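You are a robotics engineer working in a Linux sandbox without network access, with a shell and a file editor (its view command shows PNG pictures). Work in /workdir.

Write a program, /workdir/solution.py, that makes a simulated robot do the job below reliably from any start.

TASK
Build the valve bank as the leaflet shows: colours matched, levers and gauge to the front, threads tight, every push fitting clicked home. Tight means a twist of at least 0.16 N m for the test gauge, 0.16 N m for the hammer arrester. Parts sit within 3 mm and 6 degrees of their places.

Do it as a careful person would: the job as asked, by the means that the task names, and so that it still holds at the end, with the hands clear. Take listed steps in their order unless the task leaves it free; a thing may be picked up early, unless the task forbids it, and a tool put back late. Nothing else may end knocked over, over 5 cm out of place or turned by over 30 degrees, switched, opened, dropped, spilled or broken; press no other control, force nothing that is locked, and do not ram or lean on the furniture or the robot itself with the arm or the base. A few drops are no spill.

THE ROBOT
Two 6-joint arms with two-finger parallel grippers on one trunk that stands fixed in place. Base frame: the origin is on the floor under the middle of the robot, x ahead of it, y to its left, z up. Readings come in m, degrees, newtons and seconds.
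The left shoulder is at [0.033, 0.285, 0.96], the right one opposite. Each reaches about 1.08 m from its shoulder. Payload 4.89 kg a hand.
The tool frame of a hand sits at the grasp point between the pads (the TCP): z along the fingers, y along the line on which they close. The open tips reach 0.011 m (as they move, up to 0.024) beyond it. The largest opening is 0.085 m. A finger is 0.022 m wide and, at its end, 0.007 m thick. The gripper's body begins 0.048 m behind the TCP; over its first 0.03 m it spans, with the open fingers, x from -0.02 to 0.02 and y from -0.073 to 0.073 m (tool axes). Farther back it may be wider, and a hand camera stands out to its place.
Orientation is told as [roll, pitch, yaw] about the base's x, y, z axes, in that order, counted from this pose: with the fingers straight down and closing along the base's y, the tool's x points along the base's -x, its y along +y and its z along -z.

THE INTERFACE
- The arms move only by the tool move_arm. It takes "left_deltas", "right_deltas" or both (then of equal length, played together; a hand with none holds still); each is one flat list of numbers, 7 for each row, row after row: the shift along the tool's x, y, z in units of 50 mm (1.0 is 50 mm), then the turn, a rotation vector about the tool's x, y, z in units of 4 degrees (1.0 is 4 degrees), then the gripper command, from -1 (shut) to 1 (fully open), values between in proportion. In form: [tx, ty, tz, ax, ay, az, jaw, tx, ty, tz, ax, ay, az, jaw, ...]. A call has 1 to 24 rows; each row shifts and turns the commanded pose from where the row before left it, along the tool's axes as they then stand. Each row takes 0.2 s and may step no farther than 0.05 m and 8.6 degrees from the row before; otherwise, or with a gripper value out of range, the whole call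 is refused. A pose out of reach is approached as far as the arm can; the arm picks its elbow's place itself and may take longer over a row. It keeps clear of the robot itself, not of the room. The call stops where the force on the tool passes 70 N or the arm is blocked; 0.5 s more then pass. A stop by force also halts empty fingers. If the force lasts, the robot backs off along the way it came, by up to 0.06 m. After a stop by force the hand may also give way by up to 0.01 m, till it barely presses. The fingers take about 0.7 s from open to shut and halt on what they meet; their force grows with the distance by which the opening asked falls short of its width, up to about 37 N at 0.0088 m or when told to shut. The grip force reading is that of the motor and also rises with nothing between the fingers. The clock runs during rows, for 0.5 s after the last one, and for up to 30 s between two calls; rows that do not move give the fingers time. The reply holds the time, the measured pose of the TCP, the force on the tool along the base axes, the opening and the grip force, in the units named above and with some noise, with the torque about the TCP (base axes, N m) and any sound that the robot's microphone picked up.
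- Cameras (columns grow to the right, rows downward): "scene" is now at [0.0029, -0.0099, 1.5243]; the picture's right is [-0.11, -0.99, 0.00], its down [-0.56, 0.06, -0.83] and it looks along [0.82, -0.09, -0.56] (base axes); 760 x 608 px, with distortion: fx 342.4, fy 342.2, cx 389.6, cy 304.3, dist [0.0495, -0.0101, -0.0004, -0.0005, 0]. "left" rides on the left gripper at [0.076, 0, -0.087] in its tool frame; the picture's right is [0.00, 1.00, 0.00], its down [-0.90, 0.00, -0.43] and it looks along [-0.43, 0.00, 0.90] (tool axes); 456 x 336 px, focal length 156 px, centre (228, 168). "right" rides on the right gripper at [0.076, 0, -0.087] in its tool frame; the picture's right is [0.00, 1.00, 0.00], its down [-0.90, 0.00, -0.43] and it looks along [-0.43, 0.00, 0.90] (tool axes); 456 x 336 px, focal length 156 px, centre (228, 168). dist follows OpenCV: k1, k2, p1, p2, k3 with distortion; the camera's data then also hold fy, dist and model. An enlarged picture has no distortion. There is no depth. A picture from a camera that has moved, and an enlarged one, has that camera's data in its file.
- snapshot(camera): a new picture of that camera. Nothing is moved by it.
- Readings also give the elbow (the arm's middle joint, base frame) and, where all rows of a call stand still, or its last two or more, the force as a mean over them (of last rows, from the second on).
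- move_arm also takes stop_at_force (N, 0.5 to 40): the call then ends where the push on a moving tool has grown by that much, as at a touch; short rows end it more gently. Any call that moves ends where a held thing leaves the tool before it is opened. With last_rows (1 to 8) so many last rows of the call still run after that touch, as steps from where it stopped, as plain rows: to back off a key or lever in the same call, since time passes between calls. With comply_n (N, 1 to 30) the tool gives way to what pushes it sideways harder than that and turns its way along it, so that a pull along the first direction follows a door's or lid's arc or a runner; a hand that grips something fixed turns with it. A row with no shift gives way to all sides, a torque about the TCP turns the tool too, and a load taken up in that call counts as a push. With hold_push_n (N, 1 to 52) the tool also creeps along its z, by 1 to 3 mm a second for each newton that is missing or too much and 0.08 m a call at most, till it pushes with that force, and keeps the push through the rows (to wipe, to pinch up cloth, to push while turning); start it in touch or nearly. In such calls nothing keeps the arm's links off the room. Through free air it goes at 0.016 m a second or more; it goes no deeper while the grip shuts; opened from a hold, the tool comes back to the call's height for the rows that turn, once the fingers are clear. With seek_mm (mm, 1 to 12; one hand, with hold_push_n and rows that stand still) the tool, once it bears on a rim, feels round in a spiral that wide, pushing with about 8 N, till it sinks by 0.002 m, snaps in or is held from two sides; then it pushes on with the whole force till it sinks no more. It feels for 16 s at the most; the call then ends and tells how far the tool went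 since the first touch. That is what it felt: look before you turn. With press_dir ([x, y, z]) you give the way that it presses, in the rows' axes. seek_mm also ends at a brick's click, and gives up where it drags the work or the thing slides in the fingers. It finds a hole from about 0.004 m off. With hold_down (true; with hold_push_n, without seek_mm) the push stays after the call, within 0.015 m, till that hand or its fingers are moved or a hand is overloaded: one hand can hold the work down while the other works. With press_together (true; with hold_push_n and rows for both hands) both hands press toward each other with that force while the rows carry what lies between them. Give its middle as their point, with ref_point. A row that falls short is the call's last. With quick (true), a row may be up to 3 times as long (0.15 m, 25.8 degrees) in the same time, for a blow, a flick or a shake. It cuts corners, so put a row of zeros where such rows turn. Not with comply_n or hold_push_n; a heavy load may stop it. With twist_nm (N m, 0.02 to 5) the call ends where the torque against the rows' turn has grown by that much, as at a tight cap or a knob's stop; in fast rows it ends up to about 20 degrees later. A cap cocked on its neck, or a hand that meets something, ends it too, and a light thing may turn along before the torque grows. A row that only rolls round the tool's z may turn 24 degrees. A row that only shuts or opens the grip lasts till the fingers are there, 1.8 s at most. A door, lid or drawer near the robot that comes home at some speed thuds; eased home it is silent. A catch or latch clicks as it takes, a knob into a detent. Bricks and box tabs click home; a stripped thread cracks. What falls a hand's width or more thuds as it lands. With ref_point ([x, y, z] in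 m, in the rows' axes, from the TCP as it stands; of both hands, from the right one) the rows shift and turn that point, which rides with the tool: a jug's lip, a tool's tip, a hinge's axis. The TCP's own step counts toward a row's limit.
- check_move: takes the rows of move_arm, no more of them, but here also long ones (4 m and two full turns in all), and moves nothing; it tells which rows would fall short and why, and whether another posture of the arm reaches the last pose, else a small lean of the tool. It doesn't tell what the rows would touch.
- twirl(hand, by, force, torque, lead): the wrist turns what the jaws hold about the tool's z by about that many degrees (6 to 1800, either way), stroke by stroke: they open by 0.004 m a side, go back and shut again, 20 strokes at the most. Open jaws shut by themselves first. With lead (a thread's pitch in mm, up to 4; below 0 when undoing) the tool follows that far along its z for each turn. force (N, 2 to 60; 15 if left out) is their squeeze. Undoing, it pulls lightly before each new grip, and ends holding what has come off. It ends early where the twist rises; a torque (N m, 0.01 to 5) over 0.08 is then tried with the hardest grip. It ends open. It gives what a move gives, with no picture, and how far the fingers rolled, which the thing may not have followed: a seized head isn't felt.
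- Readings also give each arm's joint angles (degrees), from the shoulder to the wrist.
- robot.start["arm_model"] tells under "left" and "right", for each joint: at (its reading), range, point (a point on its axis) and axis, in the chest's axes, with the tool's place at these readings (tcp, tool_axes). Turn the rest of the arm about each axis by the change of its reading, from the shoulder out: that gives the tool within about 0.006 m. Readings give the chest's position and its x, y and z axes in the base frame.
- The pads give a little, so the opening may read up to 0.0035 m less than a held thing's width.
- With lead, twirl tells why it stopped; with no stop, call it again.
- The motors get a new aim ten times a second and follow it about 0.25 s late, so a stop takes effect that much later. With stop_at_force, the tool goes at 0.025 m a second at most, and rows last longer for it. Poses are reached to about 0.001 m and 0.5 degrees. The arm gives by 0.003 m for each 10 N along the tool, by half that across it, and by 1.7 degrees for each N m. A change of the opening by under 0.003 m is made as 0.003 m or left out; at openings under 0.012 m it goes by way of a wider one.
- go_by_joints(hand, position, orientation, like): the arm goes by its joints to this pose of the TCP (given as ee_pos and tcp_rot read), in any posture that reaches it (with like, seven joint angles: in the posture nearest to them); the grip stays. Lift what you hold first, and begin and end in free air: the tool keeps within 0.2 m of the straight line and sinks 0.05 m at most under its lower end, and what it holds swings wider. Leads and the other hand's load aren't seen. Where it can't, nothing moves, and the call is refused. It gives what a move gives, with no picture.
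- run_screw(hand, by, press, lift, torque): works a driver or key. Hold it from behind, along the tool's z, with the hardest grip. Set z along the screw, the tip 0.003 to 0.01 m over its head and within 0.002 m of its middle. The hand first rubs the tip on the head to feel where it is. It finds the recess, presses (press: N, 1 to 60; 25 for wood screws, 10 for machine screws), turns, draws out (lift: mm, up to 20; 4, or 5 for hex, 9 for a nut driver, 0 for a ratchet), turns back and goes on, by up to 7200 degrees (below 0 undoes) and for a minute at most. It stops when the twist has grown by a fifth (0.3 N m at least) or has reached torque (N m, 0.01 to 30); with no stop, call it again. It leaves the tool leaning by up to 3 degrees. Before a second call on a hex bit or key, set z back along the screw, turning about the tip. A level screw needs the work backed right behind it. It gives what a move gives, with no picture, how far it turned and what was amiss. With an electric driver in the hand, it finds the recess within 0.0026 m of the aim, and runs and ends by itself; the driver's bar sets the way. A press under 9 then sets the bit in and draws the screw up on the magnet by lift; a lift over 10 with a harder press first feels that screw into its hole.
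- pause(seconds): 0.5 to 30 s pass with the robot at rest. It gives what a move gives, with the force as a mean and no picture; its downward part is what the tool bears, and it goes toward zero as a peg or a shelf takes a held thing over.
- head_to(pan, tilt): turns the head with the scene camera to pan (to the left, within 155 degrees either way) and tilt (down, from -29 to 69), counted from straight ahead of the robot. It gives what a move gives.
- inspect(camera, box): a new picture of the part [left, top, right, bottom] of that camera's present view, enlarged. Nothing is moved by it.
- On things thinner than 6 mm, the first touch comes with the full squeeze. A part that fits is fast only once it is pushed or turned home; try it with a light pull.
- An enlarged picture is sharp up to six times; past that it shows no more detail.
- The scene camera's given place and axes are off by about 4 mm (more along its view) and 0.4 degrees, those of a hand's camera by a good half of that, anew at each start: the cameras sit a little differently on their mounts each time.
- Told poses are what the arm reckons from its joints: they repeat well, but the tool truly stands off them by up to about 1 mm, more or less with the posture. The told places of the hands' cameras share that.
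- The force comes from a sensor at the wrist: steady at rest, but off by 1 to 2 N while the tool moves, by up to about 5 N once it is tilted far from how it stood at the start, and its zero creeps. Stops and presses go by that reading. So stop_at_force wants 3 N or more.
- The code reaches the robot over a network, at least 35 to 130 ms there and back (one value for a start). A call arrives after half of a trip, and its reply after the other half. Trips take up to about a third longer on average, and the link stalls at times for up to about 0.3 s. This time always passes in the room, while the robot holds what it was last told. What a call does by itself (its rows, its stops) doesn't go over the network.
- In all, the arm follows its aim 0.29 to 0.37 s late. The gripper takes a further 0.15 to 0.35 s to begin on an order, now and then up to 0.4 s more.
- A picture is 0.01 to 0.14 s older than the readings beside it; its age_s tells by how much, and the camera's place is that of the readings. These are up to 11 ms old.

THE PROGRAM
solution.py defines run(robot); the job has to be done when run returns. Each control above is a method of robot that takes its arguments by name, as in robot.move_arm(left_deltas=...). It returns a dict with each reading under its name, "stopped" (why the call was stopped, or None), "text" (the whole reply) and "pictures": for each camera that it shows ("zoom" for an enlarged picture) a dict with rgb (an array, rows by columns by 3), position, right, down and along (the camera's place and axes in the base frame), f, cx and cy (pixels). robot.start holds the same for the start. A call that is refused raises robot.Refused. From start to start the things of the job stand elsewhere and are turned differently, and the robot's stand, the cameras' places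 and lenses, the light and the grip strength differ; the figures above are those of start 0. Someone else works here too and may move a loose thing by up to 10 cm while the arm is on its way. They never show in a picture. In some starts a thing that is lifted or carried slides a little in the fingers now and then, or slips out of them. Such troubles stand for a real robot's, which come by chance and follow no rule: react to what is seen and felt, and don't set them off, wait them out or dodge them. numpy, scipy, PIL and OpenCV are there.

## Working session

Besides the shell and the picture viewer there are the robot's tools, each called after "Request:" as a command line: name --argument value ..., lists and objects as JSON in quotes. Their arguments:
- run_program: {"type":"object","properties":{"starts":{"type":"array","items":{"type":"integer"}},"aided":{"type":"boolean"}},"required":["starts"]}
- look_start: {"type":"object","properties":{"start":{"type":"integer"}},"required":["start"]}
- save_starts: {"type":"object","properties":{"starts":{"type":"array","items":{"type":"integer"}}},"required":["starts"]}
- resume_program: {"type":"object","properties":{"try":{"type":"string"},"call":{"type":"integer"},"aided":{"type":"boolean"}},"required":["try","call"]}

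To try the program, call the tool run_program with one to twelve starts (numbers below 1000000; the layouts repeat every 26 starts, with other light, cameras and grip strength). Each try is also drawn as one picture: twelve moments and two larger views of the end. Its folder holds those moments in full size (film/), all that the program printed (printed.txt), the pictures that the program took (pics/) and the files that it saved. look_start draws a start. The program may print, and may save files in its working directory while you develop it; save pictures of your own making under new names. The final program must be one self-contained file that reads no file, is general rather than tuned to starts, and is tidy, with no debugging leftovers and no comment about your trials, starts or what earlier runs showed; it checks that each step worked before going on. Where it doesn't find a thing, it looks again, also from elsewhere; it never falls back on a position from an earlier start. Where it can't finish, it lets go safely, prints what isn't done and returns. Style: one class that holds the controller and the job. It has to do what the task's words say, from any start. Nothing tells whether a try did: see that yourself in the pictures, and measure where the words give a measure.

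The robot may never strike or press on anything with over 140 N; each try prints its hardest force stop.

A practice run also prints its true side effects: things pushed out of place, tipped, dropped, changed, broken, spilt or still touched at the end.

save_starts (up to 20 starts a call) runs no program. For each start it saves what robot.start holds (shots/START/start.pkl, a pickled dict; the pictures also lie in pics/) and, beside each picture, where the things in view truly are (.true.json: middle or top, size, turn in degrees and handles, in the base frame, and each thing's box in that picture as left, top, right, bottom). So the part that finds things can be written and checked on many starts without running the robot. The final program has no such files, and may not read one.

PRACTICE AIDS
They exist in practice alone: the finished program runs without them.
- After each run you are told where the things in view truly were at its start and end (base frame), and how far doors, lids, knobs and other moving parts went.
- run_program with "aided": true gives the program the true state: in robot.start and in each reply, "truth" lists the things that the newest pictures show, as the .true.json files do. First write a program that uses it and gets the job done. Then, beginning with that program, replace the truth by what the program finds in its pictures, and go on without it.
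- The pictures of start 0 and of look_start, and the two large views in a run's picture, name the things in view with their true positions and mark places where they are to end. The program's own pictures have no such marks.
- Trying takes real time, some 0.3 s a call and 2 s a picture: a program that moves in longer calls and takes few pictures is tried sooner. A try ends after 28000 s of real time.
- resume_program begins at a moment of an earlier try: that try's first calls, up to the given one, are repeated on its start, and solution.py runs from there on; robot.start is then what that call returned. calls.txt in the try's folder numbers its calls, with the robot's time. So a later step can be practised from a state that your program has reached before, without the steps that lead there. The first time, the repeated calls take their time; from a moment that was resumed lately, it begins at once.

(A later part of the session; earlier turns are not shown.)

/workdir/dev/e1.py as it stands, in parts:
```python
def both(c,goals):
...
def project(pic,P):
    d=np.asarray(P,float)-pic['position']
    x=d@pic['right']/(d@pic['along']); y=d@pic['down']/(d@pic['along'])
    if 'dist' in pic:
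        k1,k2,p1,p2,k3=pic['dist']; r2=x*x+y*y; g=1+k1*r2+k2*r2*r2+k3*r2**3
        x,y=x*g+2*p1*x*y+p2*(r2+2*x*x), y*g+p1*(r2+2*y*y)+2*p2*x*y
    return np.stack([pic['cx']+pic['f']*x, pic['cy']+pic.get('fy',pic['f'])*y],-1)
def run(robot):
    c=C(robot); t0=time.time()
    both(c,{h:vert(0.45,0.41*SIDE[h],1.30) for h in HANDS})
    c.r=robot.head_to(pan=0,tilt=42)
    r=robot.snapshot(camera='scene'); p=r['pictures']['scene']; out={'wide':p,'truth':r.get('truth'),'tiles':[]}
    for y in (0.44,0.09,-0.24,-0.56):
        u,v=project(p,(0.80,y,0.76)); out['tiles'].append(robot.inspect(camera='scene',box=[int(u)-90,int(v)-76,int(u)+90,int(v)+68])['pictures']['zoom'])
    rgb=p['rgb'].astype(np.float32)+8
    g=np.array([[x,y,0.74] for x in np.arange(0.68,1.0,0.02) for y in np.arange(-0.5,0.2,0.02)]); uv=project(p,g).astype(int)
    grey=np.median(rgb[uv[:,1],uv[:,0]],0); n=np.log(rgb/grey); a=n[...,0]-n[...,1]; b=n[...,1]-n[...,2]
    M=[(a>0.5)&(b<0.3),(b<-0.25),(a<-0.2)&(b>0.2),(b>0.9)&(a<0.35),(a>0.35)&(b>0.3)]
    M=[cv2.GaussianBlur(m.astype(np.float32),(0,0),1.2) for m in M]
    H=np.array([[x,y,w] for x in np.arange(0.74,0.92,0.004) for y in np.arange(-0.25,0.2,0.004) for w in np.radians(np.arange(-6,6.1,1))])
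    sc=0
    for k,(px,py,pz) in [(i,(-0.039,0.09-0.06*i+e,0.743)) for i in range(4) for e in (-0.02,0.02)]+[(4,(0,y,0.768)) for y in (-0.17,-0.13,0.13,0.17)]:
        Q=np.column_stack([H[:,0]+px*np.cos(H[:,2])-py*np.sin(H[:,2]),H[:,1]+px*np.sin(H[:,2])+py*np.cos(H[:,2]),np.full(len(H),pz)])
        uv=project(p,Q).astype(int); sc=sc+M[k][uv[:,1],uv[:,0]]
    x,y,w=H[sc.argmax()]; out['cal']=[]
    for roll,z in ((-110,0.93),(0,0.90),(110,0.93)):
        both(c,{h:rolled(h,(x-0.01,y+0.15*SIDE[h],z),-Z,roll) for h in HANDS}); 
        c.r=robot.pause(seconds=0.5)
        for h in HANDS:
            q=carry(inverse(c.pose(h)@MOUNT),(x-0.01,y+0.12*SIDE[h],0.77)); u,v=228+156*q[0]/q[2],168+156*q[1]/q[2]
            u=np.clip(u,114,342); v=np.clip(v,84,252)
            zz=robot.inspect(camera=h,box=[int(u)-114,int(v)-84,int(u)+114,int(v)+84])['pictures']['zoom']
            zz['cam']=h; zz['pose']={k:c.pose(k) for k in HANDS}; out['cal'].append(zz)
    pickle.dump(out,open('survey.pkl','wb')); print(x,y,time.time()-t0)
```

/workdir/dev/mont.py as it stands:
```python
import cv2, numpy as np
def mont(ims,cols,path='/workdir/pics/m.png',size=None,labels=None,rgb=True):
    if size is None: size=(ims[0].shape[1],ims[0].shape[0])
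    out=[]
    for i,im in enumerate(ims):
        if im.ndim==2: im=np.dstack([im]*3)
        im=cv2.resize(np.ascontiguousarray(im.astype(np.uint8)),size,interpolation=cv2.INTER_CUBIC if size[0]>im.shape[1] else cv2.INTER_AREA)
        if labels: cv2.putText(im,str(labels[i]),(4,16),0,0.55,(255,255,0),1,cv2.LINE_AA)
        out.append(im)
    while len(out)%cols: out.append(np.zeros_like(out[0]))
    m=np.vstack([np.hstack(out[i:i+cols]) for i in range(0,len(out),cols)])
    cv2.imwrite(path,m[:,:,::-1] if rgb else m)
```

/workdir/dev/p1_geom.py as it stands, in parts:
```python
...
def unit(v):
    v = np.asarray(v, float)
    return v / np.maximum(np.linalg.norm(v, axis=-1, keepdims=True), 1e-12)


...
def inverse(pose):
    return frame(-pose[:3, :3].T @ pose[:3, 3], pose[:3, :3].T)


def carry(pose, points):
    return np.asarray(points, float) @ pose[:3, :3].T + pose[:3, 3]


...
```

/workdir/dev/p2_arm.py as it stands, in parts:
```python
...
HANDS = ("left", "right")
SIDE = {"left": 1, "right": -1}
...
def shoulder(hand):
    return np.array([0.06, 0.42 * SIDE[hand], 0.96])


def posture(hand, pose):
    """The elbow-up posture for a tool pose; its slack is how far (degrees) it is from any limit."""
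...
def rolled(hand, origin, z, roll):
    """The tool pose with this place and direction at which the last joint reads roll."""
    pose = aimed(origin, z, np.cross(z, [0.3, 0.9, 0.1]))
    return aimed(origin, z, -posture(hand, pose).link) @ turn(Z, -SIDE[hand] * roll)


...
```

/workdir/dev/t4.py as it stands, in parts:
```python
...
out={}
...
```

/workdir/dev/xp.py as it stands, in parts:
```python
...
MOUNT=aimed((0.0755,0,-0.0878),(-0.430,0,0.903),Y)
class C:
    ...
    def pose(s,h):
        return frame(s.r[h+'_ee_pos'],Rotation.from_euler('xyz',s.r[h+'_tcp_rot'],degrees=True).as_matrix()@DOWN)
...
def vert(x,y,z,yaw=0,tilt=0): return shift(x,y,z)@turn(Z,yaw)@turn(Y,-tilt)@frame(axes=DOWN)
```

Request:
run_program --starts '[0,1,2]'

```text
start 0: the program ran to its end; ended at 20 s after 19 calls; force stops 0; side effects: none; picture: runs/014_start0/film.png
truly, at the start (base frame, m): collet cover middle [0.951, -0.226, 0.747], turned 158.0 degrees; collet cover middle [0.825, -0.53, 0.747], turned -129.0 degrees; collet cover middle [0.72, -0.158, 0.747], turned -2.0 degrees; collet cover middle [0.962, -0.3, 0.747], turned 127.0 degrees; red handled valve middle [0.799, 0.338, 0.766], turned 131.0 degrees; red line tube middle [0.758, 0.422, 0.791], turned -92.0 degrees; end stop middle [0.755, -0.288, 0.753], turned -24.0 degrees; blue handled valve middle [0.68, 0.324, 0.782], turned -92.0 degrees; blue line tube middle [0.898, 0.418, 0.791], turned -92.0 degrees; end stop middle [0.657, -0.342, 0.753], turned -104.0 degrees; green handled valve middle [0.89, 0.318, 0.782], turned -92.0 degrees; green line tube middle [0.688, 0.424, 0.791], turned -92.0 degrees; end stop middle [0.703, -0.077, 0.753], turned 7.0 degrees; yellow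 handled valve middle [0.75, 0.322, 0.782], turned -92.0 degrees; yellow line tube middle [0.828, 0.42, 0.791], turned -92.0 degrees; end stop middle [0.751, -0.219, 0.753], turned -35.0 degrees
truly, at the end (base frame, m): collet cover middle [0.951, -0.226, 0.747], turned 158.0 degrees; collet cover middle [0.825, -0.53, 0.747], turned -129.0 degrees; collet cover middle [0.72, -0.158, 0.747], turned -2.0 degrees; collet cover middle [0.962, -0.3, 0.747], turned 127.0 degrees; red handled valve middle [0.799, 0.338, 0.766], turned 131.0 degrees; red line tube middle [0.758, 0.422, 0.791], turned -92.0 degrees; end stop middle [0.755, -0.288, 0.753], turned -24.0 degrees; blue handled valve middle [0.68, 0.324, 0.782], turned -92.0 degrees; end stop middle [0.657, -0.342, 0.753], turned -104.0 degrees; green handled valve middle [0.89, 0.318, 0.782], turned -92.0 degrees; green line tube middle [0.688, 0.424, 0.791], turned -92.0 degrees; end stop middle [0.703, -0.077, 0.753], turned 7.0 degrees; yellow handled valve middle [0.75, 0.322, 0.782], turned -92.0 degrees; end stop middle [0.751, -0.219, 0.753], turned -35.0 degrees; test gauge middle [0.841, -0.299, 0.76], turned 77.0 degrees; hammer arrester middle [0.888, -0.124, 0.753], turned -37.0 degrees
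0.808 -0.01399999999999979 21.860670804977417

start 1: the program ran to its end; ended at 22 s after 19 calls; force stops 0; side effects: none; picture: runs/014_start1/film.png
truly, at the start (base frame, m): collet cover middle [0.701, -0.078, 0.747], turned -138.0 degrees; collet cover middle [0.682, -0.417, 0.747], turned -148.0 degrees; collet cover middle [0.682, -0.364, 0.747], turned 66.0 degrees; collet cover middle [0.783, -0.519, 0.747], turned 31.0 degrees; red handled valve middle [0.838, 0.302, 0.782], turned -87.0 degrees; red line tube middle [0.768, 0.398, 0.791], turned -87.0 degrees; end stop middle [0.789, -0.296, 0.753], turned 30.0 degrees; blue handled valve middle [0.633, 0.308, 0.752], turned 79.0 degrees; blue line tube middle [0.907, 0.406, 0.791], turned -87.0 degrees; end stop middle [0.734, -0.287, 0.753], turned -139.0 degrees; green handled valve middle [0.901, 0.335, 0.766], turned 100.0 degrees; green line tube middle [0.698, 0.393, 0.791], turned -87.0 degrees; end stop middle [0.775, -0.38, 0.753], turned -7.0 degrees; yellow handled valve middle [0.768, 0.297, 0.782], turned -87.0 degrees; yellow line tube middle [0.837, 0.402, 0.791], turned -87.0 degrees; end stop middle [0.721, -0.171, 0.753], turned -117.0 degrees
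truly, at the end (base frame, m): collet cover middle [0.701, -0.078, 0.747], turned -138.0 degrees; collet cover middle [0.682, -0.417, 0.747], turned -148.0 degrees; collet cover middle [0.682, -0.364, 0.747], turned 66.0 degrees; collet cover middle [0.783, -0.519, 0.747], turned 31.0 degrees; red handled valve middle [0.838, 0.302, 0.782], turned -87.0 degrees; red line tube middle [0.768, 0.398, 0.791], turned -87.0 degrees; end stop middle [0.789, -0.296, 0.753], turned 30.0 degrees; blue handled valve middle [0.633, 0.308, 0.752], turned 79.0 degrees; blue line tube middle [0.907, 0.406, 0.791], turned -87.0 degrees; end stop middle [0.734, -0.287, 0.753], turned -139.0 degrees; green handled valve middle [0.901, 0.335, 0.766], turned 100.0 degrees; green line tube middle [0.698, 0.393, 0.791], turned -87.0 degrees; end stop middle [0.775, -0.38, 0.753], turned -7.0 degrees; yellow handled valve middle [0.768, 0.297, 0.782], turned -87.0 degrees; yellow line tube middle [0.837, 0.402, 0.791], turned -87.0 degrees; end stop middle [0.721, -0.171, 0.753], turned -117.0 degrees
0.8240000000000001 -0.01399999999999979 22.988475799560547

start 2: the program ran to its end; ended at 21 s after 19 calls; force stops 0; side effects: none; picture: runs/014_start2/film.png
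truly, at the start (base frame, m): collet cover middle [0.705, -0.173, 0.747], turned -89.0 degrees; collet cover middle [0.772, -0.394, 0.747], turned -29.0 degrees; collet cover middle [0.75, -0.261, 0.747], turned -43.0 degrees; collet cover middle [0.748, -0.189, 0.747], turned -172.0 degrees; red handled valve middle [0.888, 0.421, 0.782], turned -82.0 degrees; red line tube middle [0.809, 0.511, 0.791], turned -82.0 degrees; end stop middle [0.924, -0.135, 0.753], turned -125.0 degrees; blue handled valve middle [0.749, 0.401, 0.782], turned -82.0 degrees; blue line tube middle [0.948, 0.531, 0.791], turned -82.0 degrees; end stop middle [0.964, -0.187, 0.753], turned 28.0 degrees; green handled valve middle [0.957, 0.432, 0.782], turned -82.0 degrees; green line tube middle [0.74, 0.501, 0.791], turned -82.0 degrees; end stop middle [0.942, 0.041, 0.753], turned -100.0 degrees; yellow handled valve middle [0.818, 0.411, 0.782], turned -82.0 degrees; yellow line tube middle [0.878, 0.521, 0.791], turned -82.0 degrees; end stop middle [0.708, -0.452, 0.753], turned -36.0 degrees
truly, at the end (base frame, m): collet cover middle [0.705, -0.173, 0.747], turned -89.0 degrees; collet cover middle [0.772, -0.394, 0.747], turned -29.0 degrees; collet cover middle [0.75, -0.261, 0.747], turned -43.0 degrees; collet cover middle [0.748, -0.189, 0.747], turned -172.0 degrees; red handled valve middle [0.888, 0.421, 0.782], turned -82.0 degrees; red line tube middle [0.809, 0.511, 0.791], turned -82.0 degrees; end stop middle [0.924, -0.135, 0.753], turned -125.0 degrees; blue handled valve middle [0.749, 0.401, 0.782], turned -82.0 degrees; blue line tube middle [0.948, 0.531, 0.791], turned -82.0 degrees; end stop middle [0.964, -0.187, 0.753], turned 28.0 degrees; green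 handled valve middle [0.957, 0.432, 0.782], turned -82.0 degrees; green line tube middle [0.74, 0.501, 0.791], turned -82.0 degrees; end stop middle [0.942, 0.041, 0.753], turned -100.0 degrees; yellow handled valve middle [0.818, 0.411, 0.782], turned -82.0 degrees; end stop middle [0.708, -0.452, 0.753], turned -36.0 degrees; test gauge middle [0.835, -0.24, 0.765], turned -125.0 degrees
0.8200000000000001 0.0940000000000003 22.618783950805664
```

```bash
cd /workdir; ls runs
```

```text
002_start1
003_start1
005_start0
006_start0
007_start0
008_start0
009_start0
010_start0
011_start0
012_start0
013_start0
014_start0
014_start1
014_start2
```

```bash
cd /workdir && python3 -c "
import sys,pickle; sys.path.insert(0,'dev')
from mont import *
d=pickle.load(open('runs/014_start2/survey.pkl','rb'))
for t in d['tiles']+d['cal']: print(t['rgb'].shape,t['f'],t['cx'],t['cy'],t['position'],t['along'],t.get('age_s'))
print(d['tiles'][0].keys())
mont([t['rgb'] for t in d['tiles']]+[d['wide']['rgb']]+[t['rgb'] for t in d['cal']],4,size=(400,310))
"; cat shots/0/pics/*scene.true.json | head -c 900
```

```text
(607, 760, 3) 1573.8 1010.2 287.5 [-1.5000e-03 -2.0000e-04  1.5124e+00] [ 0.7428 -0.0011 -0.6695] 0.118
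(607, 760, 3) 1572.1 512.0 291.9 [-1.5000e-03 -2.0000e-04  1.5124e+00] [ 0.7428 -0.0011 -0.6695] 0.102
(607, 760, 3) 1571.3 44.0 291.8 [-1.5000e-03 -2.0000e-04  1.5124e+00] [ 0.7428 -0.0011 -0.6695] 0.11
(607, 760, 3) 1576.4 -411.8 291.7 [-1.5000e-03 -2.0000e-04  1.5124e+00] [ 0.7428 -0.0011 -0.6695] 0.104
(336, 456, 3) 312.5 214.0 184.0 [0.8387 0.3132 1.0167] [-0.1719 -0.396  -0.902 ] 0.111
(336, 456, 3) 312.5 246.0 190.0 [ 0.857  -0.1167  1.0191] [-0.2515  0.3501 -0.9023] 0.096
(336, 456, 3) 312.5 270.0 202.0 [0.7343 0.2484 0.9876] [ 0.4291 -0.027  -0.9029] 0.094
(336, 456, 3) 312.5 190.0 192.0 [ 0.7379 -0.0779  0.9876] [ 0.4105  0.12   -0.904 ] 0.111
(336, 456, 3) 312.5 218.0 252.0 [0.8314 0.1716 1.0179] [-0.1238  0.4107 -0.9034] 0.097
(336, 456, 3) 312.5 230.0 252.0 [0.8144 0.019  1.0165] [-0.024  -0.4285 -0.9032] 0.114
dict_keys(['position', 'right', 'down', 'along', 'f', 'cx', 'cy', 'age_s', 'rgb'])
{"time_s": 0.0, "things": [{"name": "collet cover", "centre": [0.951, -0.226, 0.747], "size": [0.025, 0.025, 0.014], "yaw": 158.0, "tilt": 0, "foot_top_z": [0.74, 0.754], "box": [418, 330, 425, 337]}, {"name": "collet cover", "centre": [0.825, -0.53, 0.747], "size": [0.025, 0.025, 0.014], "yaw": -129.0, "tilt": 0, "foot_top_z": [0.74, 0.754], "box": [513, 347, 522, 356]}, {"name": "collet cover", "centre": [0.72, -0.158, 0.747], "size": [0.025, 0.025, 0.014], "yaw": -2.0, "tilt": 0, "foot_top_z": [0.74, 0.754], "box": [409, 378, 418, 388]}, {"name": "collet cover", "centre": [0.962, -0.3, 0.747], "size": [0.025, 0.025, 0.014], "yaw": 127.0, "tilt": 0, "foot_top_z": [0.74, 0.754]}, {"name": "red handled valve", "centre": [0.799, 0.338, 0.766], "size": [0.027, 0.038, 0.056], "yaw": 131.0, "tilt": 90, "foot_top_z": [0.746, 0.785], "box": [239, 364, 258, 380]}, {"name": "red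 line tube", "cen
```

View /workdir/pics/m.png

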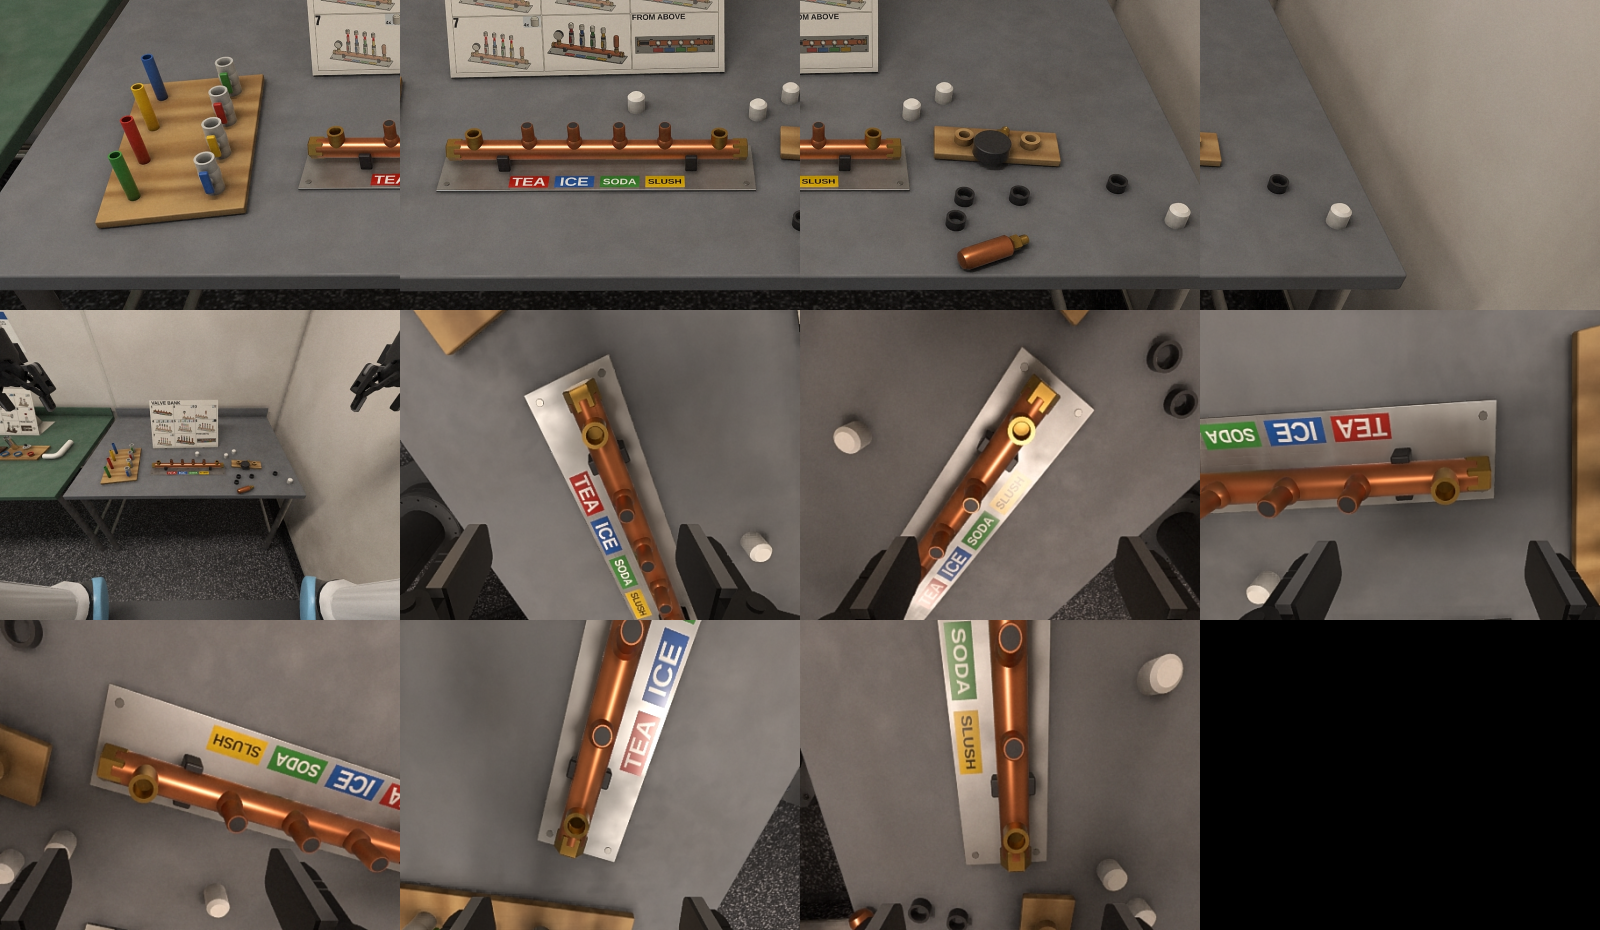

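```bash
cd /workdir && python3 - <<'EOF'
s=open('dev/e1.py').read()
s=s.replace("""    pickle.dump(out,open('survey.pkl','wb')); print(x,y,time.time()-t0)""","""    out['looks']=[]; count={}
    both(c,{h:vert(0.6,0.36*SIDE[h],1.0) for h in HANDS})
    jobs={'left':[],'right':[]}
    for t in out['truth']['things'] if isinstance(out['truth'],dict) else out['truth']:
        n=t['name']; k=n.split()[-1]; P=np.array(t['centre']); lying=t.get('tilt',0)>20 or k in('gauge','arrester')
        if not lying:
            count[k]=count.get(k,0)+1
            if count[k]>(2 if k=='cover' else 1): continue
        h='left' if k in('valve','tube') else 'right'
        for roll in ((-60,60) if lying else (0,)): jobs[h].append((n,P,roll))
    for h in HANDS:
        for n,P,roll in jobs[h]:
            away=unit((P-shoulder(h))*[1,1,0])
            for tilt in (0,10,20,30,40):
                tilt=max(tilt,20 if P[0]>0.93 else 0)
                z=np.sin(np.radians(tilt))*away-np.cos(np.radians(tilt))*Z
                T=rolled(h,P-z*(0.875-P[2])/-z[2],z,roll)
                if posture(h,T).slack>8: break
            both(c,{h:T})
            q=carry(inverse(c.pose(h)@MOUNT),P); u,v=228+156*q[0]/q[2],168+156*q[1]/q[2]; w=156*0.09/q[2]
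            zz=robot.inspect(camera=h,box=[int(u-w),int(v-w*0.737),int(u+w),int(v+w*0.737)])['pictures']['zoom']
            zz['cam']=h; zz['pose']={k:c.pose(k) for k in HANDS}; zz['name']=n; zz['at']=P; out['looks'].append(zz)
        both(c,{h:vert(0.6,0.36*SIDE[h],1.0)})
    pickle.dump(out,open('survey.pkl','wb'))""")
open('dev/e1.py','w').write(s)
EOF
cat dev/p1_geom.py dev/p2_arm.py dev/xp.py dev/e1.py > solution.py
```

```text
(no output)
```

Request:
run_program --starts '[0,1]' --aided true

```text
start 0: the program ran to its end; ended at 45 s after 36 calls; force stops 0; side effects: none; picture: runs/015_start0/film.png
truly, at the start (base frame, m): collet cover middle [0.951, -0.226, 0.747], turned 158.0 degrees; collet cover middle [0.825, -0.53, 0.747], turned -129.0 degrees; collet cover middle [0.72, -0.158, 0.747], turned -2.0 degrees; collet cover middle [0.962, -0.3, 0.747], turned 127.0 degrees; red handled valve middle [0.799, 0.338, 0.766], turned 131.0 degrees; red line tube middle [0.758, 0.422, 0.791], turned -92.0 degrees; end stop middle [0.755, -0.288, 0.753], turned -24.0 degrees; blue handled valve middle [0.68, 0.324, 0.782], turned -92.0 degrees; blue line tube middle [0.898, 0.418, 0.791], turned -92.0 degrees; end stop middle [0.657, -0.342, 0.753], turned -104.0 degrees; green handled valve middle [0.89, 0.318, 0.782], turned -92.0 degrees; green line tube middle [0.688, 0.424, 0.791], turned -92.0 degrees; end stop middle [0.703, -0.077, 0.753], turned 7.0 degrees; yellow handled valve middle [0.75, 0.322, 0.782], turned -92.0 degrees; yellow line tube middle [0.828, 0.42, 0.791], turned -92.0 degrees; end stop middle [0.751, -0.219, 0.753], turned -35.0 degrees
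truly, at the end (base frame, m): collet cover middle [0.951, -0.226, 0.747], turned 158.0 degrees; collet cover middle [0.825, -0.53, 0.747], turned -129.0 degrees; collet cover middle [0.72, -0.158, 0.747], turned -2.0 degrees; collet cover middle [0.962, -0.3, 0.747], turned 127.0 degrees; red handled valve middle [0.799, 0.338, 0.766], turned 131.0 degrees; red line tube middle [0.758, 0.422, 0.791], turned -92.0 degrees; end stop middle [0.755, -0.288, 0.753], turned -24.0 degrees; blue handled valve middle [0.68, 0.324, 0.782], turned -92.0 degrees; blue line tube middle [0.898, 0.418, 0.791], turned -92.0 degrees; end stop middle [0.657, -0.342, 0.753], turned -104.0 degrees; green handled valve middle [0.89, 0.318, 0.782], turned -92.0 degrees; green line tube middle [0.688, 0.424, 0.791], turned -92.0 degrees; end stop middle [0.703, -0.077, 0.753], turned 7.0 degrees; yellow handled valve middle [0.75, 0.322, 0.782], turned -92.0 degrees; yellow line tube middle [0.828, 0.42, 0.791], turned -92.0 degrees; end stop middle [0.751, -0.219, 0.753], turned -35.0 degrees

start 1: the program ran to its end; ended at 58 s after 40 calls; force stops 0; side effects: none; picture: runs/015_start1/film.png
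truly, at the start (base frame, m): collet cover middle [0.701, -0.078, 0.747], turned -138.0 degrees; collet cover middle [0.682, -0.417, 0.747], turned -148.0 degrees; collet cover middle [0.682, -0.364, 0.747], turned 66.0 degrees; collet cover middle [0.783, -0.519, 0.747], turned 31.0 degrees; red handled valve middle [0.838, 0.302, 0.782], turned -87.0 degrees; red line tube middle [0.768, 0.398, 0.791], turned -87.0 degrees; end stop middle [0.789, -0.296, 0.753], turned 30.0 degrees; blue handled valve middle [0.633, 0.308, 0.752], turned 79.0 degrees; blue line tube middle [0.907, 0.406, 0.791], turned -87.0 degrees; end stop middle [0.734, -0.287, 0.753], turned -139.0 degrees; green handled valve middle [0.901, 0.335, 0.766], turned 100.0 degrees; green line tube middle [0.698, 0.393, 0.791], turned -87.0 degrees; end stop middle [0.775, -0.38, 0.753], turned -7.0 degrees; yellow handled valve middle [0.768, 0.297, 0.782], turned -87.0 degrees; yellow line tube middle [0.837, 0.402, 0.791], turned -87.0 degrees; end stop middle [0.721, -0.171, 0.753], turned -117.0 degrees
truly, at the end (base frame, m): collet cover middle [0.701, -0.078, 0.747], turned -138.0 degrees; collet cover middle [0.682, -0.417, 0.747], turned -148.0 degrees; collet cover middle [0.682, -0.364, 0.747], turned 66.0 degrees; collet cover middle [0.783, -0.519, 0.747], turned 31.0 degrees; red handled valve middle [0.838, 0.302, 0.782], turned -87.0 degrees; red line tube middle [0.768, 0.398, 0.791], turned -87.0 degrees; end stop middle [0.789, -0.296, 0.753], turned 30.0 degrees; blue handled valve middle [0.633, 0.308, 0.752], turned 79.0 degrees; blue line tube middle [0.907, 0.406, 0.791], turned -87.0 degrees; end stop middle [0.734, -0.287, 0.753], turned -139.0 degrees; green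 handled valve middle [0.901, 0.335, 0.766], turned 100.0 degrees; green line tube middle [0.698, 0.393, 0.791], turned -87.0 degrees; end stop middle [0.775, -0.38, 0.753], turned -7.0 degrees; yellow handled valve middle [0.768, 0.297, 0.782], turned -87.0 degrees; yellow line tube middle [0.837, 0.402, 0.791], turned -87.0 degrees; end stop middle [0.721, -0.171, 0.753], turned -117.0 degrees
```

```bash
cd /workdir && python3 -c "
import sys,pickle; sys.path.insert(0,'dev')
from mont import *
ims=[];lab=[]
for s in (0,1):
    d=pickle.load(open(f'runs/015_start{s}/survey.pkl','rb'))
    ims+=[t['rgb'] for t in d['looks']]; lab+=[t['name'] for t in d['looks']]
mont(ims,6,size=(266,196),labels=lab)
"
```

```text
(no output)
```

View /workdir/pics/m.png

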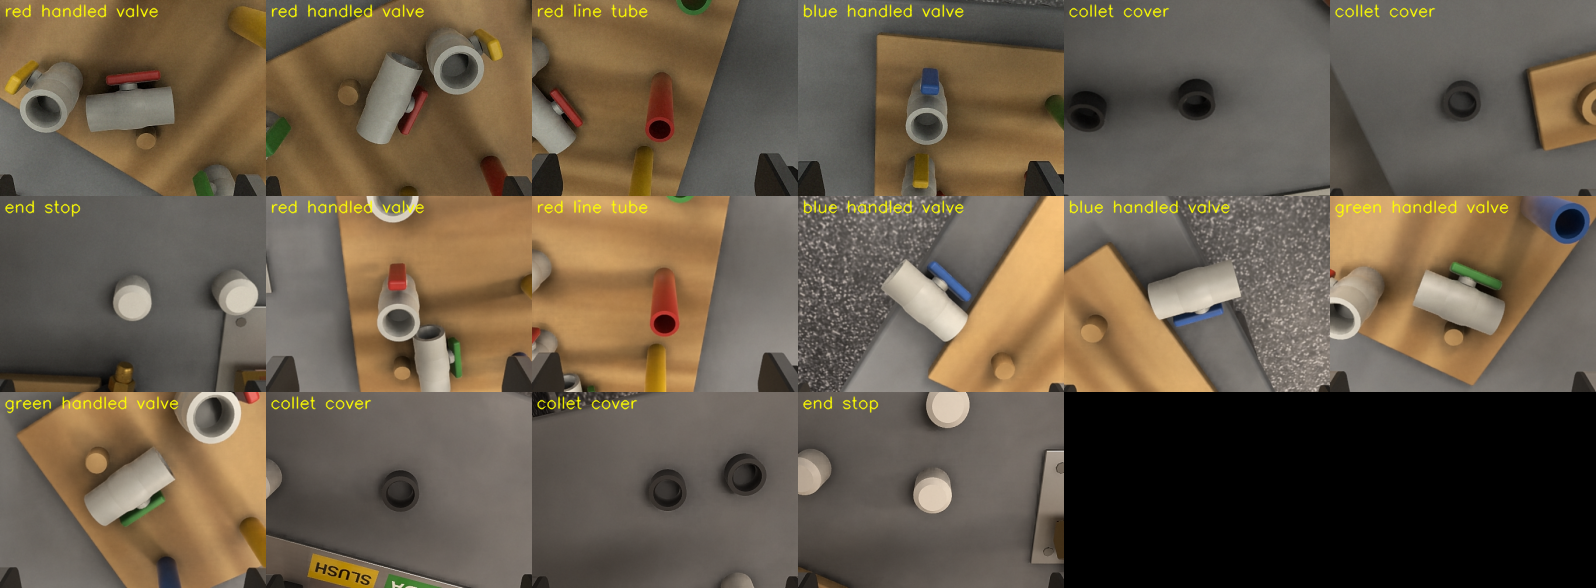

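```bash
cd /workdir && python3 - <<'EOF'
s=open('dev/e1.py').read()
s=s.replace("""out['tiles'].append(robot.inspect(camera='scene',box=[int(u)-90,int(v)-76,int(u)+90,int(v)+68])['pictures']['zoom'])""","""r=robot.inspect(camera='scene',box=[int(u)-90,int(v)-76,int(u)+90,int(v)+68]); out['tiles'].append(r['pictures']['zoom']); merge(out,r)""")
s=s.replace("zz=robot.inspect(camera=h,box=[int(u)-114,int(v)-84,int(u)+114,int(v)+84])['pictures']['zoom']","r=robot.inspect(camera=h,box=[int(u)-114,int(v)-84,int(u)+114,int(v)+84]); zz=r['pictures']['zoom']; merge(out,r)")
s=s.replace("def run(robot):","""def merge(out,r):
    if isinstance(out['truth'],dict): out['truth']=out['truth']['things']
    ts=r.get('truth') or []
    for t in ts['things'] if isinstance(ts,dict) else ts:
        if not any(t['name']==o['name'] and np.linalg.norm(np.subtract(t['centre'],o['centre']))<0.005 for o in out['truth']): out['truth'].append(t)
def run(robot):""")
s=s.replace("        if not lying:","        if k not in ('gauge','arrester','valve','tube','cover','stop'): continue\n        if not lying:")
s=s.replace("    pickle.dump(out,open('survey.pkl','wb'))","    pickle.dump(out,open('survey.pkl','wb')); print(len(out['truth']))")
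open('dev/e1.py','w').write(s)
EOF
cat dev/p1_geom.py dev/p2_arm.py dev/xp.py dev/e1.py > solution.py; python3 -c "
import pickle
d=pickle.load(open('runs/015_start0/survey.pkl','rb')); t=d['truth']; print(type(t),len(t)); print([x['name'] for x in (t['things'] if isinstance(t,dict) else t)])"
```

```text
<class 'list'> 16
['collet cover', 'collet cover', 'collet cover', 'collet cover', 'red handled valve', 'red line tube', 'end stop', 'blue handled valve', 'blue line tube', 'end stop', 'green handled valve', 'green line tube', 'end stop', 'yellow handled valve', 'yellow line tube', 'end stop']
```

Request:
run_program --starts '[2]' --aided true

```text
start 2: the program ran to its end; ended at 44 s after 32 calls; force stops 0; side effects: none; picture: runs/016_start2/film.png
truly, at the start (base frame, m): collet cover middle [0.705, -0.173, 0.747], turned -89.0 degrees; collet cover middle [0.772, -0.394, 0.747], turned -29.0 degrees; collet cover middle [0.75, -0.261, 0.747], turned -43.0 degrees; collet cover middle [0.748, -0.189, 0.747], turned -172.0 degrees; red handled valve middle [0.888, 0.421, 0.782], turned -82.0 degrees; red line tube middle [0.809, 0.511, 0.791], turned -82.0 degrees; end stop middle [0.924, -0.135, 0.753], turned -125.0 degrees; blue handled valve middle [0.749, 0.401, 0.782], turned -82.0 degrees; blue line tube middle [0.948, 0.531, 0.791], turned -82.0 degrees; end stop middle [0.964, -0.187, 0.753], turned 28.0 degrees; green handled valve middle [0.957, 0.432, 0.782], turned -82.0 degrees; green line tube middle [0.74, 0.501, 0.791], turned -82.0 degrees; end stop middle [0.942, 0.041, 0.753], turned -100.0 degrees; yellow handled valve middle [0.818, 0.411, 0.782], turned -82.0 degrees; yellow line tube middle [0.878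, 0.521, 0.791], turned -82.0 degrees; end stop middle [0.708, -0.452, 0.753], turned -36.0 degrees
truly, at the end (base frame, m): collet cover middle [0.705, -0.173, 0.747], turned -89.0 degrees; collet cover middle [0.772, -0.394, 0.747], turned -29.0 degrees; collet cover middle [0.75, -0.261, 0.747], turned -43.0 degrees; collet cover middle [0.748, -0.189, 0.747], turned -172.0 degrees; red handled valve middle [0.888, 0.421, 0.782], turned -82.0 degrees; red line tube middle [0.809, 0.511, 0.791], turned -82.0 degrees; end stop middle [0.924, -0.135, 0.753], turned -125.0 degrees; blue handled valve middle [0.749, 0.401, 0.782], turned -82.0 degrees; blue line tube middle [0.948, 0.531, 0.791], turned -82.0 degrees; end stop middle [0.964, -0.187, 0.753], turned 28.0 degrees; green handled valve middle [0.957, 0.432, 0.782], turned -82.0 degrees; green line tube middle [0.74, 0.501, 0.791], turned -82.0 degrees; end stop middle [0.942, 0.041, 0.753], turned -100.0 degrees; yellow handled valve middle [0.818, 0.411, 0.782], turned -82.0 degrees; yellow line tube middle [0.878, 0.521, 0.791], turned -82.0 degrees; end stop middle [0.708, -0.452, 0.753], turned -36.0 degrees
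16
```

```bash
cd /workdir; python3 -c "
import pickle
d=pickle.load(open('runs/016_start2/survey.pkl','rb')); t=d['truth']; print(type(t),len(t)); print(t[16:])"
```

```text
<class 'list'> 16
[]
```

```bash
cd /workdir && cat > dev/crude.py <<'EOF'
def crude(out,x,y):
    xs=np.arange(x-0.2,x+0.17,0.002); ys=np.arange(y-0.56,y+0.1,0.002)
    G=np.stack(np.meshgrid(xs,ys,[0.758],indexing='ij'),-1)[:,:,0]
    im=np.zeros(G.shape,np.float32)
    for t in out['tiles']:
        uv=project(t,G).astype(np.float32); ok=(uv[...,0]>1)&(uv[...,0]<758)&(uv[...,1]>1)&(uv[...,1]<605)
        im[ok]=cv2.remap(t['rgb'],uv[...,0],uv[...,1],cv2.INTER_LINEAR)[ok]
    im+=8; n=np.log(im/np.median(im.reshape(-1,3),0)); a=n[...,0]-n[...,1]; b=n[...,1]-n[...,2]; L=n.mean(2)
    off=~((G[...,0]>x-0.07)&(G[...,0]<x+0.035)&(np.abs(G[...,1]-y)<0.215))
    res={}
    for name,m,k in (('hammer arrester',(a>0.4)&(b>0.3)&(b<a+0.25),7),('test gauge',((L<-0.4)|(L>0.3))&(np.abs(a)<0.15)&(np.abs(b)<0.2),15)):
        m=cv2.blur((m&off).astype(np.float32),(k+8,k+8)); i=np.unravel_index(m.argmax(),m.shape); res[name]=G[i]
    return res
EOF
python3 - <<'EOF'
s=open('/workdir/dev/e1.py').read()
s=s.replace("    jobs={'left':[],'right':[]}\n","    jobs={'left':[],'right':[]}\n    out['truth']+=[dict(name=k,centre=v,crude=True) for k,v in crude(out,x,y).items()]\n")
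s=s.replace("; print(len(out['truth']))","")
open('/workdir/dev/e1.py','w').write(s)
EOF
cat dev/p1_geom.py dev/p2_arm.py dev/xp.py dev/crude.py dev/e1.py > solution.py; python3 -c "
from solution import *
for s,x,y in ((0,.808,-.014),(1,.824,-.014),(2,.82,.094)):
    print(crude(pickle.load(open(f'runs/014_start{s}/survey.pkl','rb')),x,y))"
```

```text
{'hammer arrester': array([ 0.858, -0.15 ,  0.758]), 'test gauge': array([ 0.85 , -0.306,  0.758])}
{'hammer arrester': array([ 0.902, -0.15 ,  0.758]), 'test gauge': array([ 0.99 , -0.29 ,  0.758])}
{'hammer arrester': array([ 0.644, -0.19 ,  0.758]), 'test gauge': array([ 0.84 , -0.232,  0.758])}
```

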